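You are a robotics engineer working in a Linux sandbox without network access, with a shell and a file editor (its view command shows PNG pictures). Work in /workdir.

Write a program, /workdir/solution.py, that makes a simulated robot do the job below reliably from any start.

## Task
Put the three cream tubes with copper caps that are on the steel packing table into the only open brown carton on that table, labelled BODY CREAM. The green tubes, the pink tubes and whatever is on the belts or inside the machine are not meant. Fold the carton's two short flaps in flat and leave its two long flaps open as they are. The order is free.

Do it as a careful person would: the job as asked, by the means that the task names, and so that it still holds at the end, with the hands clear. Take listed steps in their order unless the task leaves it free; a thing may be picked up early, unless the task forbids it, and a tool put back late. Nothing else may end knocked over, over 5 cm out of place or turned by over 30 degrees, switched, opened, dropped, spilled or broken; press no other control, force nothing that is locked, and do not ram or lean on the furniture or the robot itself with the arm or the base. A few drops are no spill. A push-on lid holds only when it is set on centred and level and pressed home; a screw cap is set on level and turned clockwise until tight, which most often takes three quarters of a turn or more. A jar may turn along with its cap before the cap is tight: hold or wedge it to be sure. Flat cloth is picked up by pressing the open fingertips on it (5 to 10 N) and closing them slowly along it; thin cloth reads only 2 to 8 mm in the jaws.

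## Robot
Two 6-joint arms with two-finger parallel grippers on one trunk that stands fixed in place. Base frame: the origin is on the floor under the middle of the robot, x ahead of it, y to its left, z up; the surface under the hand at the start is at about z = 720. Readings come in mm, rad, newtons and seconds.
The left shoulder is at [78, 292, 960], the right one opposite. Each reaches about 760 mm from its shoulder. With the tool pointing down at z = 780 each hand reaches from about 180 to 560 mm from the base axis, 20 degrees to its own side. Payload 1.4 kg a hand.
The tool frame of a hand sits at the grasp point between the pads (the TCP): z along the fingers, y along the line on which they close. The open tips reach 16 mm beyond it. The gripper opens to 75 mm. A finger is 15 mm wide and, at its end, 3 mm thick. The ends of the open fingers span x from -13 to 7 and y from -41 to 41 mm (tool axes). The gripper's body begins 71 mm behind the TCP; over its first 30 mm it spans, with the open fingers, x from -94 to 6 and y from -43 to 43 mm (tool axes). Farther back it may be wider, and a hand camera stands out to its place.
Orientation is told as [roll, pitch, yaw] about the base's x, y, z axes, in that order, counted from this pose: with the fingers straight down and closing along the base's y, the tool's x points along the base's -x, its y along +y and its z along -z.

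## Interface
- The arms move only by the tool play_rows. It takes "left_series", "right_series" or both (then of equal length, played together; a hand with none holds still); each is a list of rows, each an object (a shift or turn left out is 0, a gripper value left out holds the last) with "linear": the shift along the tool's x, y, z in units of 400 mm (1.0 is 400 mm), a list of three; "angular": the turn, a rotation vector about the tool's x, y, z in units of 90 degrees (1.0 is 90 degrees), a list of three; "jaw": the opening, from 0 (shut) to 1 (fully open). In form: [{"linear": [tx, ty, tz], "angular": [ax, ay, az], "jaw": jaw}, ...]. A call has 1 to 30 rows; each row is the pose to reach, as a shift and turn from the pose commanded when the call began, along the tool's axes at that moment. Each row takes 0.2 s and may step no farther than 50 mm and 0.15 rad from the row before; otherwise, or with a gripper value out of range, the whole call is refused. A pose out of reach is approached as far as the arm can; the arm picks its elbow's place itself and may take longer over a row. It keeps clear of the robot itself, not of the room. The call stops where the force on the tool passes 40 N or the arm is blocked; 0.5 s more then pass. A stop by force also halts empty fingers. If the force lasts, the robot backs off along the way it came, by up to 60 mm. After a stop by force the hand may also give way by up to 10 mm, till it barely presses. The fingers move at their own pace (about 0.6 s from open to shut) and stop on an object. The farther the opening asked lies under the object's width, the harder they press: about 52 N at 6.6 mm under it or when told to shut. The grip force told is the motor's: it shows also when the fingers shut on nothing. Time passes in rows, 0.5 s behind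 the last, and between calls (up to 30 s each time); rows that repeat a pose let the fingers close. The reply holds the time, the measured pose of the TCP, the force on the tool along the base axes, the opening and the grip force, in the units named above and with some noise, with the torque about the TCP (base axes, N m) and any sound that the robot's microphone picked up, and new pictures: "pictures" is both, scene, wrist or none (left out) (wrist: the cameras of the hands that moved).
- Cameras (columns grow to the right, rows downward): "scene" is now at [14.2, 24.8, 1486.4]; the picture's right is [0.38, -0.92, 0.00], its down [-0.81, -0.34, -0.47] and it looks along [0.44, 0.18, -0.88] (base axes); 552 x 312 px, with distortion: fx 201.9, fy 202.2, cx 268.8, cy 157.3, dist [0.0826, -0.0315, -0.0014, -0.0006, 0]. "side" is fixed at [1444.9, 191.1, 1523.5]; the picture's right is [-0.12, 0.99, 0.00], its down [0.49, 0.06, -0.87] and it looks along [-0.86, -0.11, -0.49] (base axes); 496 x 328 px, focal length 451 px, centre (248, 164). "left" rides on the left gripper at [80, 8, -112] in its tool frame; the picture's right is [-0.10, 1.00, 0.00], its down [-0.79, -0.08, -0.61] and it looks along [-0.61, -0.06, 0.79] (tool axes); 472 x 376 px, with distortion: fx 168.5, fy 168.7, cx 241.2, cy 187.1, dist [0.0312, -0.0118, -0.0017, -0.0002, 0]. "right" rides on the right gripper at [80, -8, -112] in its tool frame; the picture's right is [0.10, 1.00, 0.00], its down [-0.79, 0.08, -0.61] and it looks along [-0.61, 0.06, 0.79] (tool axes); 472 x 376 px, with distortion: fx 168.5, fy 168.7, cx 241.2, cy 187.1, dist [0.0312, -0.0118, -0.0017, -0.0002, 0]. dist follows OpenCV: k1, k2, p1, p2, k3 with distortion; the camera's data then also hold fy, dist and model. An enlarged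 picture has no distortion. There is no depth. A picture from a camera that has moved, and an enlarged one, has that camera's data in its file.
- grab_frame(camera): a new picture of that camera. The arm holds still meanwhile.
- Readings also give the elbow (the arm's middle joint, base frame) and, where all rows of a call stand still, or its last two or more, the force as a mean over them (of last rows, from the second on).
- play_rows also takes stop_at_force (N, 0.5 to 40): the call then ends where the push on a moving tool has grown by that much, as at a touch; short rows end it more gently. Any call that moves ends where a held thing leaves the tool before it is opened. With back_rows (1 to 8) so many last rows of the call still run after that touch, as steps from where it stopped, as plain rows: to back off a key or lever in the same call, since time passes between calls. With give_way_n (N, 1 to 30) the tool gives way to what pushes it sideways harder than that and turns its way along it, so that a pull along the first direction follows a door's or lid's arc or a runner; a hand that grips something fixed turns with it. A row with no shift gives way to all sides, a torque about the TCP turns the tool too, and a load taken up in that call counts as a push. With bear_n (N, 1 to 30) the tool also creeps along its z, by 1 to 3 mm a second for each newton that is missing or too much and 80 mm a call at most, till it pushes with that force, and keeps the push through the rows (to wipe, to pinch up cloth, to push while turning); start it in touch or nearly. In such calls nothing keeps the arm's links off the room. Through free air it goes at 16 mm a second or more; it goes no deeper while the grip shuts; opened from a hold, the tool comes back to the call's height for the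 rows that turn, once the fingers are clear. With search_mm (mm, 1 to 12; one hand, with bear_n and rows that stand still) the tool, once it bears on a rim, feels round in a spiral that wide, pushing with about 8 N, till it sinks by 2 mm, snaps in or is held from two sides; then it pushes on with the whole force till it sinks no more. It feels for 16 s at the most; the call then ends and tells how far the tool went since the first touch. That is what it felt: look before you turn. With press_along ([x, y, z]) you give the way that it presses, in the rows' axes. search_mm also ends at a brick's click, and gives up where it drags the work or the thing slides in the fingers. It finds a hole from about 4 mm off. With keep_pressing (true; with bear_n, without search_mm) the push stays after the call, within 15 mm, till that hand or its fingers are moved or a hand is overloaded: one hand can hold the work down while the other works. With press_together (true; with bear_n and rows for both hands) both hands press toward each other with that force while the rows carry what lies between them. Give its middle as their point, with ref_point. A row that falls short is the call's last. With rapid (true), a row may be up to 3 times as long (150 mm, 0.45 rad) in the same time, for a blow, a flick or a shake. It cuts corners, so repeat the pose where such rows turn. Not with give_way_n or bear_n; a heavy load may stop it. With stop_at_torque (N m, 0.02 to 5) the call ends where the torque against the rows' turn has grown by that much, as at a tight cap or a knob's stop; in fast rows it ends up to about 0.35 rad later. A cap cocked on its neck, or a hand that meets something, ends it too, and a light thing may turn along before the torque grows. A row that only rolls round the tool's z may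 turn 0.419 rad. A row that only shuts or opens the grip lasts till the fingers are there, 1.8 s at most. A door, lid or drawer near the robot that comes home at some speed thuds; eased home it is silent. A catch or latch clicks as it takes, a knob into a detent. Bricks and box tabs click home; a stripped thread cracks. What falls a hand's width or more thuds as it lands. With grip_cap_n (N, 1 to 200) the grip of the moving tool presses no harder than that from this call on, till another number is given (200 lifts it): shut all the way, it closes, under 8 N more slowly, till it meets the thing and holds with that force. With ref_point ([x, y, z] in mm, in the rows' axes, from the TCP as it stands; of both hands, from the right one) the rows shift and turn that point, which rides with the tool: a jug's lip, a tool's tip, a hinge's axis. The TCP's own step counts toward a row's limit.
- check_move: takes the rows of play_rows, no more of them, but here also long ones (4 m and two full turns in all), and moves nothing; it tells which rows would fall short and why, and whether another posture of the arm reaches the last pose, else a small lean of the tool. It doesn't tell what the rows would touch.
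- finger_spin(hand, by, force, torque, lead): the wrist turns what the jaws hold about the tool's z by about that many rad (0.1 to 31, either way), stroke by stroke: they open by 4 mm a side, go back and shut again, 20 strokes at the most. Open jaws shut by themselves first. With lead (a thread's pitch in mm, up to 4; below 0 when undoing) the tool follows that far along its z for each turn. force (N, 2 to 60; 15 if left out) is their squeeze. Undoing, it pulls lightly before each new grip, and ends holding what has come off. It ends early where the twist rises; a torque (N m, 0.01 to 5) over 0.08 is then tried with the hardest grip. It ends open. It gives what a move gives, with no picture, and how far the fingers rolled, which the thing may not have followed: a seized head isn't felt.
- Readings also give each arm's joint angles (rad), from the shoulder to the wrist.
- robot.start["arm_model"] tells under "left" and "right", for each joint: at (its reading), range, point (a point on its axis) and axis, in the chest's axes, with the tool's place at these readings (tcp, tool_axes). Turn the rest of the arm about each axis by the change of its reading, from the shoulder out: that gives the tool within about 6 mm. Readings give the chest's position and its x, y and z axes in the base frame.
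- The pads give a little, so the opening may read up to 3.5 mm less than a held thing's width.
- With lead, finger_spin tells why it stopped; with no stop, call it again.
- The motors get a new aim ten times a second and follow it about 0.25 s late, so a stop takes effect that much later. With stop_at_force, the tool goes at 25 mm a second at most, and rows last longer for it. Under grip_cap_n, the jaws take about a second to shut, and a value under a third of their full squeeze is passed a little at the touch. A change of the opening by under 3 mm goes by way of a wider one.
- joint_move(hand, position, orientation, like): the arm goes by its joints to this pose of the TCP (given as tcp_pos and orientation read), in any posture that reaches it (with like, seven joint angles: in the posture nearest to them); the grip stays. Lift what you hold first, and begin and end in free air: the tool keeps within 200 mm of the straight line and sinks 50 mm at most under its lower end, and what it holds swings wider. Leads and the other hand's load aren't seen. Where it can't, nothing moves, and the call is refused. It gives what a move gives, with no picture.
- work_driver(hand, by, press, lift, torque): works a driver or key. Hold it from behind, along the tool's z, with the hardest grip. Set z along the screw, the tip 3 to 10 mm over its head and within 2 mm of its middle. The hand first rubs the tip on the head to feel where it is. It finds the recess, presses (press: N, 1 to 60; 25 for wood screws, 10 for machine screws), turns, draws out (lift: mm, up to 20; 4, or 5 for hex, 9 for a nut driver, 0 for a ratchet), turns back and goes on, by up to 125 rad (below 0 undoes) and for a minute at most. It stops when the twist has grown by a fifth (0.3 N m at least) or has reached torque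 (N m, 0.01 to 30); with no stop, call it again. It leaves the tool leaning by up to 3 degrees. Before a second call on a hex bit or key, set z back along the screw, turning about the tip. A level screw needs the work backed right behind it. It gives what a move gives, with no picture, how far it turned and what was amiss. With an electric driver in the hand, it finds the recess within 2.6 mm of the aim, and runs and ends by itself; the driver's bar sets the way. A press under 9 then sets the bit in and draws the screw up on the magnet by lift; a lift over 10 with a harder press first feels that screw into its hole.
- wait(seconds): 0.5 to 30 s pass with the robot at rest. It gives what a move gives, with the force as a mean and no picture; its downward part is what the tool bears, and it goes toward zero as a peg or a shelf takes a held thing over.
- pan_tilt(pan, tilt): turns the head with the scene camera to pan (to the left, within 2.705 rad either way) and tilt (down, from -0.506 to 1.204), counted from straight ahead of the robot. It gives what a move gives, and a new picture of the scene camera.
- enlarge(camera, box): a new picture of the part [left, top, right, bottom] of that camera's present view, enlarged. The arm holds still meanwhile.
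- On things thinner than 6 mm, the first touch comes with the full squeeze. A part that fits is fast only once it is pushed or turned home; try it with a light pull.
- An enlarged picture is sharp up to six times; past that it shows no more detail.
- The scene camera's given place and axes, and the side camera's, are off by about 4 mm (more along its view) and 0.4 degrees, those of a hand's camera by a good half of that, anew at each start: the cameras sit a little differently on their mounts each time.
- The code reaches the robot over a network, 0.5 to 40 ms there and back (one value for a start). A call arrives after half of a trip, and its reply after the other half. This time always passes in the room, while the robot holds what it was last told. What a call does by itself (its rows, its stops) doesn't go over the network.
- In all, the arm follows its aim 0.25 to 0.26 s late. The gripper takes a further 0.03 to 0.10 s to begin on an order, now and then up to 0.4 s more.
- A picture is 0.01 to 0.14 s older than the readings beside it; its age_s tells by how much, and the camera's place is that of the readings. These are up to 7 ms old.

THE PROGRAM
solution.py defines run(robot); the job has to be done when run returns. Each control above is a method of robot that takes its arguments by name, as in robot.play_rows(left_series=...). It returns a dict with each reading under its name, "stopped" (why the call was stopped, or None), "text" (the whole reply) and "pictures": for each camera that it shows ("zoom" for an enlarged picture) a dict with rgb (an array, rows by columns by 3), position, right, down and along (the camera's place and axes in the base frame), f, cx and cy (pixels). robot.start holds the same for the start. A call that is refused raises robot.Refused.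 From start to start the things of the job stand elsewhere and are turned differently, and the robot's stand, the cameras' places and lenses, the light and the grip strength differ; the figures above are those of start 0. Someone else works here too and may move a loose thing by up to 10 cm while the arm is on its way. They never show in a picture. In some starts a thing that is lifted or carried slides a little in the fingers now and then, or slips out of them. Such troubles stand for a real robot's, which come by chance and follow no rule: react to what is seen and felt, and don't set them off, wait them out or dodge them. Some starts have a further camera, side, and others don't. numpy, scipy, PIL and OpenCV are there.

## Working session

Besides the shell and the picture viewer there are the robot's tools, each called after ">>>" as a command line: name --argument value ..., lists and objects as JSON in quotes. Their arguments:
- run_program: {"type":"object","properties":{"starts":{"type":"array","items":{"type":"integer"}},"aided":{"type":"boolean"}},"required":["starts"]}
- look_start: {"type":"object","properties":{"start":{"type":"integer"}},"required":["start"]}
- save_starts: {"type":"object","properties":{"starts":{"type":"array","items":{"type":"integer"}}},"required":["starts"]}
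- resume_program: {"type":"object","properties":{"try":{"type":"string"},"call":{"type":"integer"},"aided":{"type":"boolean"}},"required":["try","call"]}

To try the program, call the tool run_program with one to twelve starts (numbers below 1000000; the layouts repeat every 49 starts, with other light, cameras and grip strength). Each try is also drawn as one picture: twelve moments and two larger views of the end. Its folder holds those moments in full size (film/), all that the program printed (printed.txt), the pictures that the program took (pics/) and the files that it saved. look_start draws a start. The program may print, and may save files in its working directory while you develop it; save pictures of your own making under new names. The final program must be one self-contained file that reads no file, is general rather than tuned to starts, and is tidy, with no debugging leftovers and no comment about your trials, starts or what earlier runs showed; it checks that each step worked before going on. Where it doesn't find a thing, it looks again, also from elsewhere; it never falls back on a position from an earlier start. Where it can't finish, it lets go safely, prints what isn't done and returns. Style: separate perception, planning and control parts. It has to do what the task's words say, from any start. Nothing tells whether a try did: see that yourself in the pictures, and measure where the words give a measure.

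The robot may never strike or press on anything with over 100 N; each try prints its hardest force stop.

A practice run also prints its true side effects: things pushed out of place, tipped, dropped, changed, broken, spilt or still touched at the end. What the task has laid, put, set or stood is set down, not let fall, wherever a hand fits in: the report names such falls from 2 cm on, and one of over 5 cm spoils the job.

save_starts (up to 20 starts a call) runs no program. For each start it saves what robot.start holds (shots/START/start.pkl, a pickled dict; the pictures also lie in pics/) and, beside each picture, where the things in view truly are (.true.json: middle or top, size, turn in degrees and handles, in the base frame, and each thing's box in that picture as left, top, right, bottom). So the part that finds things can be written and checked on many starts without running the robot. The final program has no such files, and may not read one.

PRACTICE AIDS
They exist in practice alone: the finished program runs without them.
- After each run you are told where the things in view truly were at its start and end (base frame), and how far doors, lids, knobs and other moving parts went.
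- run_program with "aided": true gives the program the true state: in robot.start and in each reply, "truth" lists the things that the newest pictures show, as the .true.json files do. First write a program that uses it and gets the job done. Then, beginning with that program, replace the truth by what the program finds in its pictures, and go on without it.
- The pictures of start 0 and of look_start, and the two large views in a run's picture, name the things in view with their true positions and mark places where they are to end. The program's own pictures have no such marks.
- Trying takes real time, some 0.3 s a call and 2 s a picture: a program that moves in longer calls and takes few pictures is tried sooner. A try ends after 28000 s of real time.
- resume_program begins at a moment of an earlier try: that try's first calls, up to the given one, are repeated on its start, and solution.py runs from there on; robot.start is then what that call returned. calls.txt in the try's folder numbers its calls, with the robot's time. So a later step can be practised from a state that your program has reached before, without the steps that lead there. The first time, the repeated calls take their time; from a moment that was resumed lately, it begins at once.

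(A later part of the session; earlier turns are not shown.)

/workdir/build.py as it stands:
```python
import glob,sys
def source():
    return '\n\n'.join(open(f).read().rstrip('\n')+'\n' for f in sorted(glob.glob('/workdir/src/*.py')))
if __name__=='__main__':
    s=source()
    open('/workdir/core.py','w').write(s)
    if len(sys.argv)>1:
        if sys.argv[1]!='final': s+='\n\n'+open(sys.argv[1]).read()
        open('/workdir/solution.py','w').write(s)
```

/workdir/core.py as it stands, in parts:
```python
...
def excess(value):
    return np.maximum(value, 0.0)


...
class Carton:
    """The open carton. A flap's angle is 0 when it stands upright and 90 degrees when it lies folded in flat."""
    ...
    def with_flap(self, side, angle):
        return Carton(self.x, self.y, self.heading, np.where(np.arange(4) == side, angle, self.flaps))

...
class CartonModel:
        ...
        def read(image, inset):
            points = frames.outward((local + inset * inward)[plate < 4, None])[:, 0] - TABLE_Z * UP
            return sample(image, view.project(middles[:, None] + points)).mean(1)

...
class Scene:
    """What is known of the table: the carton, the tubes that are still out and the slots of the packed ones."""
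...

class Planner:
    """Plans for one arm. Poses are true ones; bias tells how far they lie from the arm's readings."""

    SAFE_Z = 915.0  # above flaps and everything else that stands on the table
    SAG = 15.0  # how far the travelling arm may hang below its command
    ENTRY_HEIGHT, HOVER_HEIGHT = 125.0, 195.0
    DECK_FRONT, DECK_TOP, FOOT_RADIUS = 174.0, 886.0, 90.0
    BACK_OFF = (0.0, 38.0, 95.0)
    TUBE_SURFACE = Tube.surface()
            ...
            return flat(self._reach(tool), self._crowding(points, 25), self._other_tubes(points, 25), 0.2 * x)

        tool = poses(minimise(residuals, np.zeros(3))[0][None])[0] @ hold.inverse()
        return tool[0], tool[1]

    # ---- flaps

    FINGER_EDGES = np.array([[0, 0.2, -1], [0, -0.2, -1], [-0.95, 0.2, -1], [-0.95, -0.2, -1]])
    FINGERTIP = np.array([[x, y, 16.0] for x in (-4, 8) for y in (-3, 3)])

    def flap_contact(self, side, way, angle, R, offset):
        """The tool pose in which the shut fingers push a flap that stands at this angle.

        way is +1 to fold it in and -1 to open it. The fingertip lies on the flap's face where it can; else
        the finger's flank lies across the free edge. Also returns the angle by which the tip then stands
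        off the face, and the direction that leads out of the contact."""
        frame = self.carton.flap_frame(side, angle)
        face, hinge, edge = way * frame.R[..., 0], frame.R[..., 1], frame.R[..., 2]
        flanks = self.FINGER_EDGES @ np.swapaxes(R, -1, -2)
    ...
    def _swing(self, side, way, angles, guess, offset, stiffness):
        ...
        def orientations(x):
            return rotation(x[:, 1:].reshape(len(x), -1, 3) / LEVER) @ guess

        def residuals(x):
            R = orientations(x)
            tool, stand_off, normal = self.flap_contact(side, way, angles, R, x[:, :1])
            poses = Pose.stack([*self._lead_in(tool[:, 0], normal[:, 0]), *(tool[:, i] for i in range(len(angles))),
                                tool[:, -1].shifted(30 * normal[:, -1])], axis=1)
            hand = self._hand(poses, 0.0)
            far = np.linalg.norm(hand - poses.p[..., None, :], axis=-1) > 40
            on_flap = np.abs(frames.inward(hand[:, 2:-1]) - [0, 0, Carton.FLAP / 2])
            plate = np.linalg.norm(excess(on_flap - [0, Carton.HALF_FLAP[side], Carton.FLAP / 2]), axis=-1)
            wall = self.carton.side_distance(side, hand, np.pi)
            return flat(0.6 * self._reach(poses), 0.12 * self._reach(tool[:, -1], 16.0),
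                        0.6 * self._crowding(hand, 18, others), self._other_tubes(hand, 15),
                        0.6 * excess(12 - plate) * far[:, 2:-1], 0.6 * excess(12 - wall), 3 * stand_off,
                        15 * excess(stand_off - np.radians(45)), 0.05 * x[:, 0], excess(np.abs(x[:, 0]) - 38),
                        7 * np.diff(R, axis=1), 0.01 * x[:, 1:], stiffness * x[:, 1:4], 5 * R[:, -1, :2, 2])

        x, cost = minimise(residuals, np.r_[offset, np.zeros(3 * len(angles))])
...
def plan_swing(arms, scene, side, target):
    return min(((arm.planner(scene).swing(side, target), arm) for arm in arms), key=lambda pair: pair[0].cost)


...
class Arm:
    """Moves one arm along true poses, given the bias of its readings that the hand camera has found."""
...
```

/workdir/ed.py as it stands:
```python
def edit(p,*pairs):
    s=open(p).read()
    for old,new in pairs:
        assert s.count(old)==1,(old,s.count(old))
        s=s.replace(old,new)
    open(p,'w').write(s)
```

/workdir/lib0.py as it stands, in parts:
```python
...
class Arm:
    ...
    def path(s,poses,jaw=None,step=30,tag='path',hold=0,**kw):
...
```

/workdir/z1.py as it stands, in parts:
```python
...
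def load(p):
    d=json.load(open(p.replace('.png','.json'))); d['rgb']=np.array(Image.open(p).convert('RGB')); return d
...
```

View /workdir/v/m324.png

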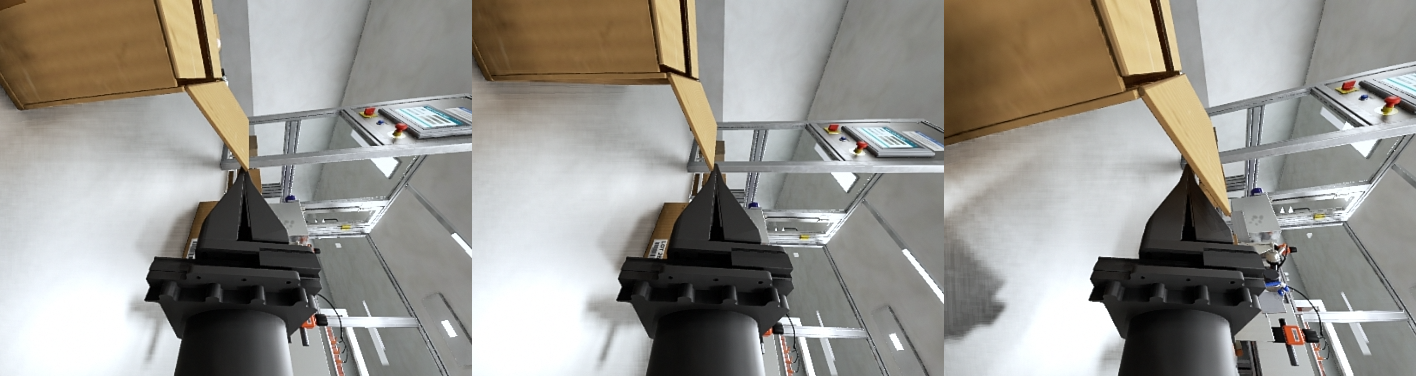

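```bash
cd /workdir && cp core.py core_old.py && python3 - <<'E'
from ed import edit
edit('src/30_planning.py' if __import__('os').path.exists('src/30_planning.py') else [f for f in __import__('glob').glob('src/*.py') if 'class Planner' in open(f).read()][0],
("""                        7 * np.diff(R, axis=1), 0.01 * x[:, 1:], stiffness * x[:, 1:4], 5 * R[:, -1, :2, 2])
""","""                        7 * np.diff(R, axis=1), 0.01 * x[:, 1:], stiffness * x[:, 1:4], 5 * R[:, -1, :2, 2],
                        80 * excess(R[..., 2, 2] + np.cos(self.MAX_LEAN)))
"""),
("""    FINGERTIP = np.array([[x, y, 16.0] for x in (-4, 8) for y in (-3, 3)])
""","""    FINGERTIP = np.array([[x, y, 16.0] for x in (-4, 8) for y in (-3, 3)])
    MAX_LEAN = np.radians(62.0)  # a flatter hand brings the forearm down to the carton, and sees the flap edge-on
"""))
E
python3 build.py; cat > z5.py <<'E'
import pickle,sys,glob,json,numpy as np,core,core_old
class R: pass
seen=set(); k=int(sys.argv[1])
for d in sorted(glob.glob('shots/*'),key=lambda d:int(d.split('/')[1])):
    n=int(d.split('/')[1])
    if n%49 in seen: continue
    tr=[t for f in glob.glob(d+'/**/*.true.json',recursive=True) for t in (lambda j: j if isinstance(j,list) else j.get('things',[]))(json.load(open(f)))]
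    c=[t for t in tr if t['name']=='cardboard carton']
    seen.add(n%49)
    if len(seen)%2!=k: continue
    r=R(); r.start=pickle.load(open(d+'/start.pkl','rb')); x,y=c[0]['centre'][:2]; h=np.radians(c[0]['yaw']); res=[]
    for S in(core_old,core):
        arms=[S.Arm(r,s) for s in('left','right')]; out=[]
        for side,a,b,short in((0,-35,91.5,-35),(1,-35,91.5,-35),(2,-52,-35,90),(3,-52,-35,90)):
            ca=S.Carton(x,y,h,np.radians([short,short,-35,-35])).with_flap(side,np.radians(a))
            p=S.plan_swing(arms,S.Scene(ca,[],[]),side,np.radians(b))[0]
            out.append((round(p.cost),round(np.degrees(np.arccos(-p.orientations[:,2,2])).max())))
        res.append(out)
    print(n,'maxlean_short',max(res[0][0][1],res[0][1][1]),'maxcost_short',max(res[0][0][0],res[0][1][0]),[(i,a,b) for i,(a,b) in enumerate(zip(*res)) if abs(a[0]-b[0])>1 or abs(a[1]-b[1])>3],flush=True)
E
(OMP_NUM_THREADS=1 timeout 560 python3 z5.py 0 > a.out 2>&1 &  OMP_NUM_THREADS=1 timeout 560 python3 z5.py 1 > b.out 2>&1; wait); cat a.out b.out | cut -c1-250
```

```text
1 maxlean_short 22 maxcost_short 3 []
3 maxlean_short 31 maxcost_short 6 []
5 maxlean_short 22 maxcost_short 3 []
7 maxlean_short 23 maxcost_short 4 [(3, (31, 90), (38, 63))]
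9 maxlean_short 22 maxcost_short 3 []
11 maxlean_short 32 maxcost_short 7 []
13 maxlean_short 16 maxcost_short 3 [(3, (32, 70), (38, 62))]
15 maxlean_short 34 maxcost_short 14 []
17 maxlean_short 54 maxcost_short 19 []
19 maxlean_short 47 maxcost_short 77 []
21 maxlean_short 26 maxcost_short 5 []
23 maxlean_short 43 maxcost_short 30 []
25 maxlean_short 21 maxcost_short 3 []
27 maxlean_short 22 maxcost_short 3 []
29 maxlean_short 19 maxcost_short 3 []
31 maxlean_short 20 maxcost_short 3 []
34 maxlean_short 35 maxcost_short 14 []
36 maxlean_short 30 maxcost_short 5 []
38 maxlean_short 53 maxcost_short 21 []
40 maxlean_short 49 maxcost_short 75 []
42 maxlean_short 20 maxcost_short 3 []
44 maxlean_short 24 maxcost_short 4 []
46 maxlean_short 21 maxcost_short 4 []
48 maxlean_short 47 maxcost_short 112 []
0 maxlean_short 43 maxcost_short 99 []
2 maxlean_short 19 maxcost_short 8 []
4 maxlean_short 15 maxcost_short 3 []
6 maxlean_short 43 maxcost_short 135 []
8 maxlean_short 47 maxcost_short 17 []
10 maxlean_short 25 maxcost_short 12 []
12 maxlean_short 16 maxcost_short 3 []
14 maxlean_short 21 maxcost_short 4 []
16 maxlean_short 26 maxcost_short 4 []
18 maxlean_short 19 maxcost_short 3 []
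20 maxlean_short 55 maxcost_short 37 []
22 maxlean_short 21 maxcost_short 3 []
24 maxlean_short 46 maxcost_short 10 []
26 maxlean_short 21 maxcost_short 3 []
28 maxlean_short 24 maxcost_short 4 []
30 maxlean_short 20 maxcost_short 3 [(2, (40, 85), (83, 62))]
33 maxlean_short 22 maxcost_short 3 []
35 maxlean_short 22 maxcost_short 6 []
37 maxlean_short 20 maxcost_short 3 []
39 maxlean_short 51 maxcost_short 14 []
41 maxlean_short 17 maxcost_short 3 []
43 maxlean_short 34 maxcost_short 29 []
45 maxlean_short 39 maxcost_short 56 []
47 maxlean_short 21 maxcost_short 3 []
```

```bash
cd /workdir && python3 build.py dev_x4.py && awk 'length>120' core.py
```

```text
(no output)
```

>>> run_program --starts '[324,350,356,312]'

```text
start 324: the program ran to its end; ended at 381 s after 210 calls; force stops 0; side effects: none; picture: runs/036_start324/film.png
truly, at the start (base frame, mm): body cream tube middle [580.0, 304.0, 730.0], turned 0.0 degrees; cardboard carton middle [490.0, 23.0, 777.0], turned -100.0 degrees; body cream tube middle [520.0, -257.0, 730.0], turned 0.0 degrees; body cream tube middle [660.0, -256.0, 730.0], turned 0.0 degrees; left carton flap middle [510.0, 134.0, 859.0], turned to -35.0 degrees (shut 90.0, open 0.0); right carton flap middle [470.0, -88.0, 859.0], turned to -35.0 degrees (shut 90.0, open 0.0); front carton flap middle [403.0, 39.0, 862.0], turned to -35.0 degrees (shut 90.0, open 0.0); back carton flap middle [577.0, 7.0, 862.0], turned to -35.0 degrees (shut 90.0, open 0.0); tube cap middle [488.0, 627.0, 740.0], turned 178.0 degrees; tube cap middle [520.0, -336.0, 740.0], turned 0.0 degrees; foot balm tube middle [490.0, 706.0, 730.0], turned 178.0 degrees
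truly, at the end (base frame, mm): body cream tube middle [516.0, 27.0, 736.0], turned -8.0 degrees; cardboard carton middle [491.0, 22.0, 777.0], turned -99.0 degrees; body cream tube middle [469.0, 32.0, 736.0], turned 0.0 degrees; body cream tube middle [523.0, 34.0, 756.0], turned -11.0 degrees; left carton flap middle [501.0, 81.0, 829.0], turned to 93.5 degrees (shut 90.0, open 0.0); right carton flap middle [482.0, -37.0, 832.0], turned to 89.3 degrees (shut 90.0, open 0.0); tube cap middle [488.0, 627.0, 740.0], turned 178.0 degrees; lot card middle [485.0, -660.0, 721.0], turned -90.0 degrees; foot balm tube middle [490.0, 706.0, 730.0], turned 178.0 degrees
truly, parts that move: left carton flap turns from 90 (shut) to 0 (open) degrees: -35 at the start, -35 to 93.7 on the way, 93.5 at the end; right carton flap turns from 90 (shut) to 0 (open) degrees: -35 at the start, -79.2 to 89.4 on the way, 89.3 at the end; front carton flap turns from 90 (shut) to 0 (open) degrees: -35 at the start, -35 to -34.9 on the way, -34.9 at the end; back carton flap turns from 90 (shut) to 0 (open) degrees: -35 at the start, -53.6 to -35 on the way, -35.4 at the end; carton belt button slides from 0 (shut) to 4 (open) mm: -0 at the start, -0 to -0 on the way, -0 at the end; tray belt button slides from 0 (shut) to 4 (open) mm: -0 at the start, -0 to -0 on the way, -0 at the end; belt speed switch turns from -40 (shut) to 40 (open) degrees: -40 at the start, -40 to -40 on the way, -40 at the end; tube belt button slides from 0 (shut) to 4 (open) mm: -0 at the start, -0 to -0 on the way, -0 at the end
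Looking again: the tube slipped out of the right hand
Looking again: the right arm stopped: stopped in row 2 (right hand): the held thing left the tool; the commanded pose is now the measured one
Looking HOOK pushed 3 [-36.  -79.6 -35.2 -52.7]
Done: three tubes packed, both short flaps folded in.

start 350: the program ran to its end; ended at 380 s after 197 calls; force stops 0; side effects: none; picture: runs/036_start350/film.png
truly, at the start (base frame, mm): body cream tube middle [480.0, 304.0, 730.0], turned 0.0 degrees; cardboard carton middle [538.0, 25.0, 777.0], turned 66.0 degrees; body cream tube middle [420.0, -257.0, 730.0], turned 0.0 degrees; body cream tube middle [560.0, -256.0, 730.0], turned 0.0 degrees; left carton flap middle [492.0, -78.0, 859.0], turned to -35.0 degrees (shut 90.0, open 0.0); right carton flap middle [584.0, 128.0, 859.0], turned to -35.0 degrees (shut 90.0, open 0.0); back carton flap middle [457.0, 61.0, 862.0], turned to -35.0 degrees (shut 90.0, open 0.0); tube cap middle [388.0, 627.0, 740.0], turned 178.0 degrees; tube cap middle [420.0, -336.0, 740.0], turned 0.0 degrees; front carton flap middle [619.0, -11.0, 862.0], turned to -35.0 degrees (shut 90.0, open 0.0); foot balm tube middle [390.0, 706.0, 730.0], turned 178.0 degrees; tube cap middle [560.0, -335.0, 740.0], turned 0.0 degrees; tube cap middle [480.0, 225.0, 740.0], turned 0.0 degrees; foot balm tube middle [460.0, 704.0, 730.0], turned -6.0 degrees
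truly, at the end (base frame, mm): body cream tube middle [568.0, 2.0, 736.0], turned 154.0 degrees; cardboard carton middle [538.0, 25.0, 777.0], turned 65.0 degrees; body cream tube middle [518.0, 37.0, 736.0], turned -15.0 degrees; body cream tube middle [540.0, 24.0, 758.0], turned 167.0 degrees; left carton flap middle [512.0, -29.0, 832.0], turned to 88.3 degrees (shut 90.0, open 0.0); right carton flap middle [563.0, 80.0, 829.0], turned to 94.2 degrees (shut 90.0, open 0.0); tube cap middle [388.0, 627.0, 740.0], turned 178.0 degrees; lot card middle [385.0, -660.0, 721.0], turned -90.0 degrees; foot balm tube middle [390.0, 706.0, 730.0], turned 178.0 degrees; foot balm tube middle [460.0, 704.0, 730.0], turned -6.0 degrees; rubber stamp middle [520.0, -630.0, 759.0], turned -85.0 degrees
truly, parts that move: left carton flap turns from 90 (shut) to 0 (open) degrees: -35 at the start, -78.8 to 88.4 on the way, 88.3 at the end; right carton flap turns from 90 (shut) to 0 (open) degrees: -35 at the start, -35 to 94.6 on the way, 94.2 at the end; back carton flap turns from 90 (shut) to 0 (open) degrees: -35 at the start, -35 to -34.8 on the way, -34.8 at the end; front carton flap turns from 90 (shut) to 0 (open) degrees: -35 at the start, -53.3 to -34.9 on the way, -53.1 at the end; belt speed switch turns from -40 (shut) to 40 (open) degrees: -40 at the start, -40 to -40 on the way, -40 at the end; tray belt button slides from 0 (shut) to 4 (open) mm: -0 at the start, -0 to -0 on the way, -0 at the end; front folder spindle knob turns from 0 (shut) to 180 (open) degrees: 0 at the start, 0 to 0 on the way, 0 at the end; front carton flap turns from 90 (shut) to 0 (open) degrees: -38.3 at the start, -53.3 to -38.3 on the way, -38.4 at the end
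Looking HOOK pushed 3 [-36.1 -79.2 -35.1 -52.1]
Done: three tubes packed, both short flaps folded in.

start 356: the program ran to its end; ended at 410 s after 214 calls; force stops 0; side effects: none; picture: runs/036_start356/film.png
truly, at the start (base frame, mm): body cream tube middle [430.0, 404.0, 730.0], turned 0.0 degrees; cardboard carton middle [401.0, 175.0, 777.0], turned 85.0 degrees; body cream tube middle [370.0, -156.0, 730.0], turned 0.0 degrees; body cream tube middle [510.0, -156.0, 730.0], turned 0.0 degrees; left carton flap middle [392.0, 63.0, 859.0], turned to -35.0 degrees (shut 90.0, open 0.0); right carton flap middle [410.0, 287.0, 859.0], turned to -35.0 degrees (shut 90.0, open 0.0); tube cap middle [370.0, -236.0, 740.0], turned 0.0 degrees; back carton flap middle [313.0, 182.0, 862.0], turned to -35.0 degrees (shut 90.0, open 0.0); tube cap middle [510.0, -235.0, 740.0], turned 0.0 degrees; front carton flap middle [489.0, 168.0, 862.0], turned to -35.0 degrees (shut 90.0, open 0.0); rubber stamp middle [470.0, -530.0, 759.0], turned -85.0 degrees; carton belt button middle [630.0, -445.0, 791.0], slid to -0.0 (shut 0.0, open 4.0); lot card middle [335.0, -560.0, 721.0], turned -90.0 degrees; tube cap middle [430.0, 325.0, 740.0], turned 0.0 degrees; tray belt button middle [630.0, -505.0, 791.0], slid to -0.0 (shut 0.0, open 4.0); tube belt button middle [630.0, -565.0, 791.0], slid to -0.0 (shut 0.0, open 4.0)
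truly, at the end (base frame, mm): body cream tube middle [433.0, 164.0, 736.0], turned 176.0 degrees; cardboard carton middle [401.0, 175.0, 777.0], turned 85.0 degrees; body cream tube middle [381.0, 170.0, 736.0], turned 170.0 degrees; body cream tube middle [410.0, 186.0, 762.0], turned -5.0 degrees; left carton flap middle [396.0, 115.0, 832.0], turned to 88.5 degrees (shut 90.0, open 0.0); right carton flap middle [406.0, 235.0, 832.0], turned to 89.4 degrees (shut 90.0, open 0.0); lot card middle [335.0, -560.0, 721.0], turned -90.0 degrees; tube cap middle [337.0, 727.0, 740.0], turned 178.0 degrees; rubber stamp middle [470.0, -530.0, 759.0], turned -85.0 degrees; back carton flap middle [313.0, 182.0, 862.0], turned to -34.9 degrees (shut 90.0, open 0.0); ink pad middle [460.0, -645.0, 728.0], turned -90.0 degrees; foot balm tube middle [340.0, 806.0, 730.0], turned 178.0 degrees; tube cap middle [395.0, 248.0, 745.0], turned 170.0 degrees
truly, parts that move: left carton flap turns from 90 (shut) to 0 (open) degrees: -35 at the start, -77.5 to 88.5 on the way, 88.5 at the end; right carton flap turns from 90 (shut) to 0 (open) degrees: -35 at the start, -35 to 89.6 on the way, 89.4 at the end; back carton flap turns from 90 (shut) to 0 (open) degrees: -35 at the start, -35 to -34.9 on the way, -34.9 at the end; front carton flap turns from 90 (shut) to 0 (open) degrees: -35 at the start, -49.8 to -35 on the way, -36.4 at the end; carton belt button slides from 0 (shut) to 4 (open) mm: -0 at the start, -0 to -0 on the way, -0 at the end; tray belt button slides from 0 (shut) to 4 (open) mm: -0 at the start, -0 to -0 on the way, -0 at the end; tube belt button slides from 0 (shut) to 4 (open) mm: -0 at the start, -0 to -0 on the way, -0 at the end; belt speed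 switch turns from -40 (shut) to 40 (open) degrees: -40 at the start, -40 to -40 on the way, -40 at the end
Looking again: the tube slipped out of the left hand
Looking HOOK pushed 3 [-36.  -78.1 -35.7 -53.6]
Done: three tubes packed, both short flaps folded in.

start 312: the program ran to its end; ended at 308 s after 171 calls; force stops 0; side effects: none; picture: runs/036_start312/film.png
truly, at the start (base frame, mm): body cream tube middle [430.0, 304.0, 730.0], turned 0.0 degrees; cardboard carton middle [475.0, 9.0, 777.0], turned -95.0 degrees; body cream tube middle [370.0, -257.0, 730.0], turned 0.0 degrees; body cream tube middle [510.0, -256.0, 730.0], turned 0.0 degrees; left carton flap middle [486.0, 121.0, 859.0], turned to -35.0 degrees (shut 90.0, open 0.0); right carton flap middle [464.0, -103.0, 859.0], turned to -35.0 degrees (shut 90.0, open 0.0); front carton flap middle [387.0, 17.0, 862.0], turned to -35.0 degrees (shut 90.0, open 0.0); back carton flap middle [563.0, 1.0, 862.0], turned to -35.0 degrees (shut 90.0, open 0.0); tube cap middle [370.0, -336.0, 740.0], turned 0.0 degrees; tube cap middle [430.0, 225.0, 740.0], turned 0.0 degrees; tube cap middle [510.0, -335.0, 740.0], turned 0.0 degrees
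truly, at the end (base frame, mm): body cream tube middle [452.0, 20.0, 736.0], turned -1.0 degrees; cardboard carton middle [475.0, 9.0, 777.0], turned -95.0 degrees; body cream tube middle [507.0, 6.0, 759.0], turned -5.0 degrees; body cream tube middle [499.0, 0.0, 736.0], turned 176.0 degrees; left carton flap middle [481.0, 69.0, 831.0], turned to 90.4 degrees (shut 90.0, open 0.0); right carton flap middle [469.0, -51.0, 832.0], turned to 89.7 degrees (shut 90.0, open 0.0); tube cap middle [338.0, 627.0, 740.0], turned 178.0 degrees; lot card middle [335.0, -660.0, 721.0], turned -90.0 degrees; foot balm tube middle [340.0, 706.0, 730.0], turned 178.0 degrees; rubber stamp middle [470.0, -630.0, 759.0], turned -85.0 degrees; foot balm tube middle [410.0, 704.0, 730.0], turned -6.0 degrees; tube cap middle [538.0, 629.0, 755.0], turned 90.0 degrees; ink pad middle [460.0, -745.0, 728.0], turned -90.0 degrees; tube cap middle [418.0, 783.0, 740.0], turned -6.0 degrees
truly, parts that move: left carton flap turns from 90 (shut) to 0 (open) degrees: -35 at the start, -35 to 90.6 on the way, 90.4 at the end; right carton flap turns from 90 (shut) to 0 (open) degrees: -35 at the start, -35 to 89.7 on the way, 89.7 at the end; front carton flap turns from 90 (shut) to 0 (open) degrees: -35 at the start, -35 to -34.9 on the way, -34.9 at the end; back carton flap turns from 90 (shut) to 0 (open) degrees: -35 at the start, -53.7 to -35 on the way, -38.7 at the end; carton belt button slides from 0 (shut) to 4 (open) mm: -0 at the start, -0 to -0 on the way, -0 at the end; tray belt button slides from 0 (shut) to 4 (open) mm: -0 at the start, -0 to -0 on the way, -0 at the end; belt speed switch turns from -40 (shut) to 40 (open) degrees: -40 at the start, -40 to -40 on the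 way, -40 at the end; front folder spindle knob turns from 0 (shut) to 180 (open) degrees: 0 at the start, 0 to 0 on the way, 0 at the end
Looking HOOK pushed 3 [-36.2 -36.4 -35.4 -52.5]
Done: three tubes packed, both short flaps folded in.
```

```bash
cd /workdir; sed -n '/HOOK/,$p' runs/036_start350/trace.txt | grep -v "tube \[" | cut -c1-165 | grep -v "^SWINGPLAN" | awk '/^SURVEY/{print;next}{print}' | tail -62; sed -n '/HOOK/,$p' runs/036_start350/trace.txt | grep "^SURVEY\|^SWINGPLAN" | cut -c1-90
```

```text
   adapted cost 3 
      swing left t=291.9 p=[592.7 174.1 888.2] lag=[ -0.2  -1.3 -10.1] o=0.0  
   #44 carton [535.6  28.3] 65.0 flaps [-35.5 -79.  -35.  -52.9] +-[1.1 1.7] bias [-0.2  9.4  4.3 -1.4  0.1  2.5] sup 0.86/59 
      push_flap left t=295.2 p=[563.4 110.4 889.2] lag=[ 0.3 -1.   7.6] o=0.0  
   #45 carton [535.6  28.3] 65.0 flaps [ 26.4 -79.  -35.3 -52.6] +-[0.9 1.7] bias [-0.1  9.1  2.7 -1.3  0.6  2.4] sup 0.73/78 
      push_flap left t=297.7 p=[549.   77.1 868.8] lag=[-0.1 -1.2 -3.7] o=0.0  
   #46 carton [535.6  28.3] 65.0 flaps [ 72.  -79.  -35.4 -52.8] +-[1.5 1.7] bias [ 0.5  9.2  2.1 -2.2  1.1  2.4] sup 0.77/78 
      push_flap left t=299.5 p=[551.   73.5 863.6] lag=[-2.6 -0.3 -9.4] o=0.0  
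   #47 carton [535.6  28.3] 65.0 flaps [ 77.6 -79.  -35.3 -52.7] +-[1.6 1.7] bias [ 0.4  9.1  2.  -2.4  1.4  2.4] sup 0.74/81 
      push_flap left t=301.1 p=[549.6  71.5 855.7] lag=[-1.9  0.2 -8.8] o=0.0  
   #48 carton [535.6  28.3] 65.0 flaps [ 84.9 -79.  -35.2 -52.8] +-[1.8 1.7] bias [ 0.4  9.6  1.7 -2.3  1.2  2.5] sup 0.76/76 
      push_flap left t=302.6 p=[549.5  72.2 853.7] lag=[ -1.9  -0.4 -10.1] o=0.0  
   #49 carton [535.6  28.3] 65.0 flaps [ 87.  -79.  -35.2 -52.7] +-[1.8 1.7] bias [ 0.4  9.8  1.8 -2.3  1.2  2.6] sup 0.77/75 
      push_flap left t=304.2 p=[549.   72.7 848. ] lag=[-1.4 -0.9 -6.3] o=0.0  ['heard: thud']
   #50 carton [535.6  28.3] 65.0 flaps [ 93.3 -79.  -35.1 -52.8] +-[2.  1.7] bias [ 0.6  9.8  2.1 -2.2  1.   2.6] sup 0.79/71 
      withdraw left t=306.4 p=[548.9  72.9 909.2] lag=[-1.2 -0.1 -4.5] o=0.0  
      travel left t=312.1 p=[ 203.3  533.8 1020.9] lag=[-2.7 -4.   1.2] o=0.0  
   #52 carton [534.9  28.7] 65.0 flaps [ 95.4 -79.  -35.  -53.9] +-[1.7 1.6] bias [0.  0.  0.1 0.  0.  0. ] sup 0.87/139 
SURVEY carton [534.9  28.7] 65.0 flaps [ 95.4 -79.  -35.  -53.9] loose [] packed [(-23, 0, 0), (16, 12, 1), (-7, 33, 0)] (2.7s)
      swing right t=319.5 p=[ 200.3 -520.9 1018.3] lag=[-0.3  0.9  1.7] o=0.0  
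      travel right t=324.1 p=[ 452.4 -159.   855.8] lag=[-4.9  2.5 -4.1] o=0.0  
   #53 carton [534.9  28.7] 65.0 flaps [ 95.8 -78.9 -35.  -53.6] +-[1.  1.3] bias [ 2.4  4.3 -9.5 -4.8  2.6  0.6] sup 0.69/109 
   adapted cost 12 
      swing right t=326.4 p=[ 458.8 -131.3  826.3] lag=[ 2.6  0.5 -2.1] o=0.0  
   #54 carton [534.9  28.7] 65.0 flaps [ 95.7 -78.9 -35.  -53.6] +-[1.  1.2] bias [ 2.8  4.3 -9.8 -4.8  2.6  0.3] sup 0.60/110 
      push_flap right t=329.9 p=[479.3 -91.4 883.9] lag=[1.5 1.5 4.8] o=0.0  
   #55 carton [534.9  28.7] 65.0 flaps [ 95.6 -21.2 -34.9 -53.8] +-[1.1 1.1] bias [  1.4   3.4 -10.   -5.9   2.7   0.5] sup 0.66/117 
      push_flap right t=332.8 p=[503.4 -41.4 892.5] lag=[ 0.8  1.6 -3.3] o=0.0  
   #56 carton [534.9  28.7] 65.0 flaps [ 95.6  31.5 -35.2 -53.9] +-[1.3 1.4] bias [  0.7   0.5 -10.2  -6.7   2.    1.3] sup 0.79/101 
      push_flap right t=335.2 p=[513.4 -20.  866.6] lag=[ 0.8  1.3 -3.7] o=0.0  
   #57 carton [534.9  28.7] 65.0 flaps [ 95.4  69.3 -35.2 -53.9] +-[1.3 4.2] bias [ 0.5 -1.  -9.9 -7.1  2.1  1.8] sup 0.79/91 
      push_flap right t=337.2 p=[515.5 -17.8 858.2] lag=[-0.   0.8 -4.3] o=0.0  
   #58 carton [534.9  28.7] 65.0 flaps [ 95.5  80.5 -35.2 -54. ] +-[1.2 6.8] bias [ 0.2 -1.4 -9.3 -6.9  2.2  2. ] sup 0.79/95 
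      push_flap right t=339.1 p=[516.  -17.4 854.6] lag=[-0.3  1.  -4.8] o=0.0  
   #59 carton [534.9  28.7] 65.0 flaps [ 95.5  85.2 -35.1 -54. ] +-[1.2 5.1] bias [-0.1 -1.7 -9.  -6.8  2.   2. ] sup 0.78/94 
      push_flap right t=340.5 p=[516.  -17.2 852.4] lag=[-0.4  0.9 -5.1] o=0.0  
   #60 carton [534.9  28.7] 65.0 flaps [ 95.5  87.3 -35.1 -54. ] +-[1.2 3.7] bias [-0.2 -2.  -9.3 -6.8  1.9  2.1] sup 0.79/93 
      push_flap right t=342.3 p=[515.9 -17.4 851.1] lag=[-0.3  1.  -5.9] o=0.0  
   #61 carton [534.9  28.7] 65.0 flaps [ 95.5  88.4 -35.1 -54.1] +-[1.2 3.6] bias [-0.  -1.9 -9.5 -6.7  1.9  2. ] sup 0.80/92 
      push_flap right t=344.0 p=[516.4 -16.7 849.7] lag=[-0.5  0.6 -6.1] o=0.0  
   #62 carton [534.9  28.7] 65.0 flaps [ 95.4  89.2 -35.  -54.1] +-[1.2 3.5] bias [ 0.1 -1.9 -9.3 -6.8  1.9  2.1] sup 0.80/92 
      withdraw right t=346.3 p=[514.5 -18.1 893.3] lag=[ 1.3  2.8 11. ] o=0.0  
      travel right t=352.4 p=[ 203.  -521.3 1009.2] lag=[-2.9 -0.6  1.5] o=0.0  
   #64 carton [533.9  28.5] 64.9 flaps [ 95.3  88.8 -34.8 -54.3] +-[1.7 1.6] bias [ 0.   0.  -0.8  0.   0.   0. ] sup 0.90/142 
SURVEY carton [533.9  28.5] 64.9 flaps [ 95.3  88.8 -34.8 -54.3] loose [] packed [(-23, 0, 0), (16, 12, 1), (-7, 33, 0)] (2.8s)
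      swing right t=357.8 p=[ 201.8 -520.2 1018.5] lag=[-1.8  0.2  1.5] o=0.0  
      travel right t=363.8 p=[ 632.9 -114.4  878.9] lag=[-2.1  1.2 -4.8] o=0.0  
   #65 carton [533.9  28.5] 64.9 flaps [ 95.5  88.7 -34.8 -53.2] +-[1.3 1.3] bias [ 3.9  7.2 -9.9 -4.6  2.2 -0.8] sup 0.69/60 
   adapted cost 29 
      swing right t=366.4 p=[644.9 -74.8 863.2] lag=[ 0.1  0.8 -6.6] o=0.0  
   #66 carton [533.9  28.5] 64.9 flaps [ 95.5  88.7 -34.8 -52.7] +-[1.3 1.2] bias [  3.7   7.4 -10.3  -4.7   2.2  -0.9] sup 0.68/57 
      push_flap right t=369.1 p=[626.5 -67.9 861.1] lag=[-0.2  2.7  8.6] o=0.0  
   #67 carton [533.9  28.5] 64.9 flaps [ 95.4  88.3 -34.8 -45.3] +-[1.1 1.1] bias [  4.1   7.1 -11.1  -5.    1.9  -1.1] sup 0.78/69 
      push_flap right t=370.3 p=[623.5 -66.2 865.9] lag=[-0.4  2.4  8.1] o=0.0  
   #68 carton [533.9  28.5] 64.9 flaps [ 95.4  88.3 -34.8 -39.8] +-[1.1 1. ] bias [  3.9   7.2 -11.8  -5.    1.9  -1.1] sup 0.84/69 
      push_flap right t=371.2 p=[621.8 -65.6 867.3] lag=[-0.4  2.7  7.9] o=0.0  
   #69 carton [533.9  28.5] 64.9 flaps [ 95.5  88.3 -34.8 -38.3] +-[1.1 1. ] bias [  4.2   7.2 -11.5  -5.    2.   -1. ] sup 0.85/69 
      withdraw right t=373.0 p=[651.4 -73.3 904.8] lag=[-2.3 -2.5 -8.3] o=0.0  
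      travel right t=379.1 p=[ 205.6 -512.5 1006.6] lag=[-1.4 -0.3  1.9] o=0.0  
   #71 carton [533.7  28.5] 64.9 flaps [ 95.3  88.8 -34.7 -38.4] +-[1.7 1.6] bias [ 0.  0. -1.  0.  0.  0.] sup 0.91/142 
SURVEY carton [533.7  28.5] 64.9 flaps [ 95.3  88.8 -34.7 -38.4] loose [] packed [(-23, 0, 0), (16, 12, 1), (-7, 33, 0)] (2.4s)
Done: three tubes packed, both short flaps folded in.
SURVEY carton [535.6  28.3] 65.0 flaps [-36.3 -79.  -35.1 -52.8] loose [] packed [(-23, 0,
SWINGPLAN side 3 to -36 right cost 33 
SWINGPLAN side 0 to 92 left cost 4 (1.2s)
SWINGPLAN side 1 to 92 right cost 14 (1.6s)
SWINGPLAN side 0 to 92 left cost 4 (1.2s)
SURVEY carton [534.9  28.7] 65.0 flaps [ 95.4 -79.  -35.  -53.9] loose [] packed [(-23, 0,
SWINGPLAN side 3 to -36 right cost 34 
SWINGPLAN side 1 to 92 right cost 14 (1.3s)
SWINGPLAN side 1 to 92 right cost 14 (1.5s)
SURVEY carton [533.9  28.5] 64.9 flaps [ 95.3  88.8 -34.8 -54.3] loose [] packed [(-23, 0,
SWINGPLAN side 3 to -36 right cost 34 
SWINGPLAN side 3 to -36 right cost 34 
SURVEY carton [533.7  28.5] 64.9 flaps [ 95.3  88.8 -34.7 -38.4] loose [] packed [(-23, 0,
```

```bash
cd /workdir && python3 build.py final && python3 -c "import solution" && awk 'length>120' solution.py; grep -n -i -E "open\(|pickle|json|truth|debug|hook|start [0-9]|trial|\.save|imwrite" solution.py; diff solution_final_a.py solution.py; md5sum solution.py; cp solution.py solution_final_b.py
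```

```text
1089a1090
>     MAX_LEAN = np.radians(62.0)  # a flatter hand brings the forearm down to the carton, and sees the flap edge-on
1138c1139,1140
<                         7 * np.diff(R, axis=1), 0.01 * x[:, 1:], stiffness * x[:, 1:4], 5 * R[:, -1, :2, 2])
---
>                         7 * np.diff(R, axis=1), 0.01 * x[:, 1:], stiffness * x[:, 1:4], 5 * R[:, -1, :2, 2],
>                         80 * excess(R[..., 2, 2] + np.cos(self.MAX_LEAN)))
1328c1330
<     ON_TARGET, FLAT_ENOUGH, STILL_OPEN = np.radians(2.5), np.radians([87.5, 100.0]), np.radians(18.0)
---
>     ON_TARGET, FLAT_ENOUGH, STILL_OPEN = np.radians(2.5), np.radians([87.5, 100.0]), np.radians(9.0)
1338c1340
<         self.open_flaps = None  # the flaps' angles as they were found
---
>         self.open_angle = None  # the angle at which the flaps were found
1376,1377c1378,1379
<         if self.open_flaps is None:
<             self.open_flaps = carton.flaps
---
>         if self.open_angle is None:
>             self.open_angle = np.median(carton.flaps)  # they stand alike, but one seen edge-on is hard to measure
1584,1585c1586,1587
<         return ([(side, self.open_flaps[side]) for side in Carton.LONG_SIDES
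<                  if abs(flaps[side] - self.open_flaps[side]) > self.STILL_OPEN]
---
>         return ([(side, self.open_angle) for side in Carton.LONG_SIDES
>                  if abs(flaps[side] - self.open_angle) > self.STILL_OPEN]
1602,1603c1604,1605
<         nudged = [(side, angle) for side, angle in amiss if side in Carton.LONG_SIDES]
<         due = nudged if nudged or self.scene.loose else amiss
---
>         in_the_way = [(side, angle) for side, angle in amiss if angle < min(self.scene.carton.flaps[side], 0)]
>         due = in_the_way if in_the_way or self.scene.loose else amiss
e256b87ce1e11c07bb436f34fbc384a9  solution.py
```

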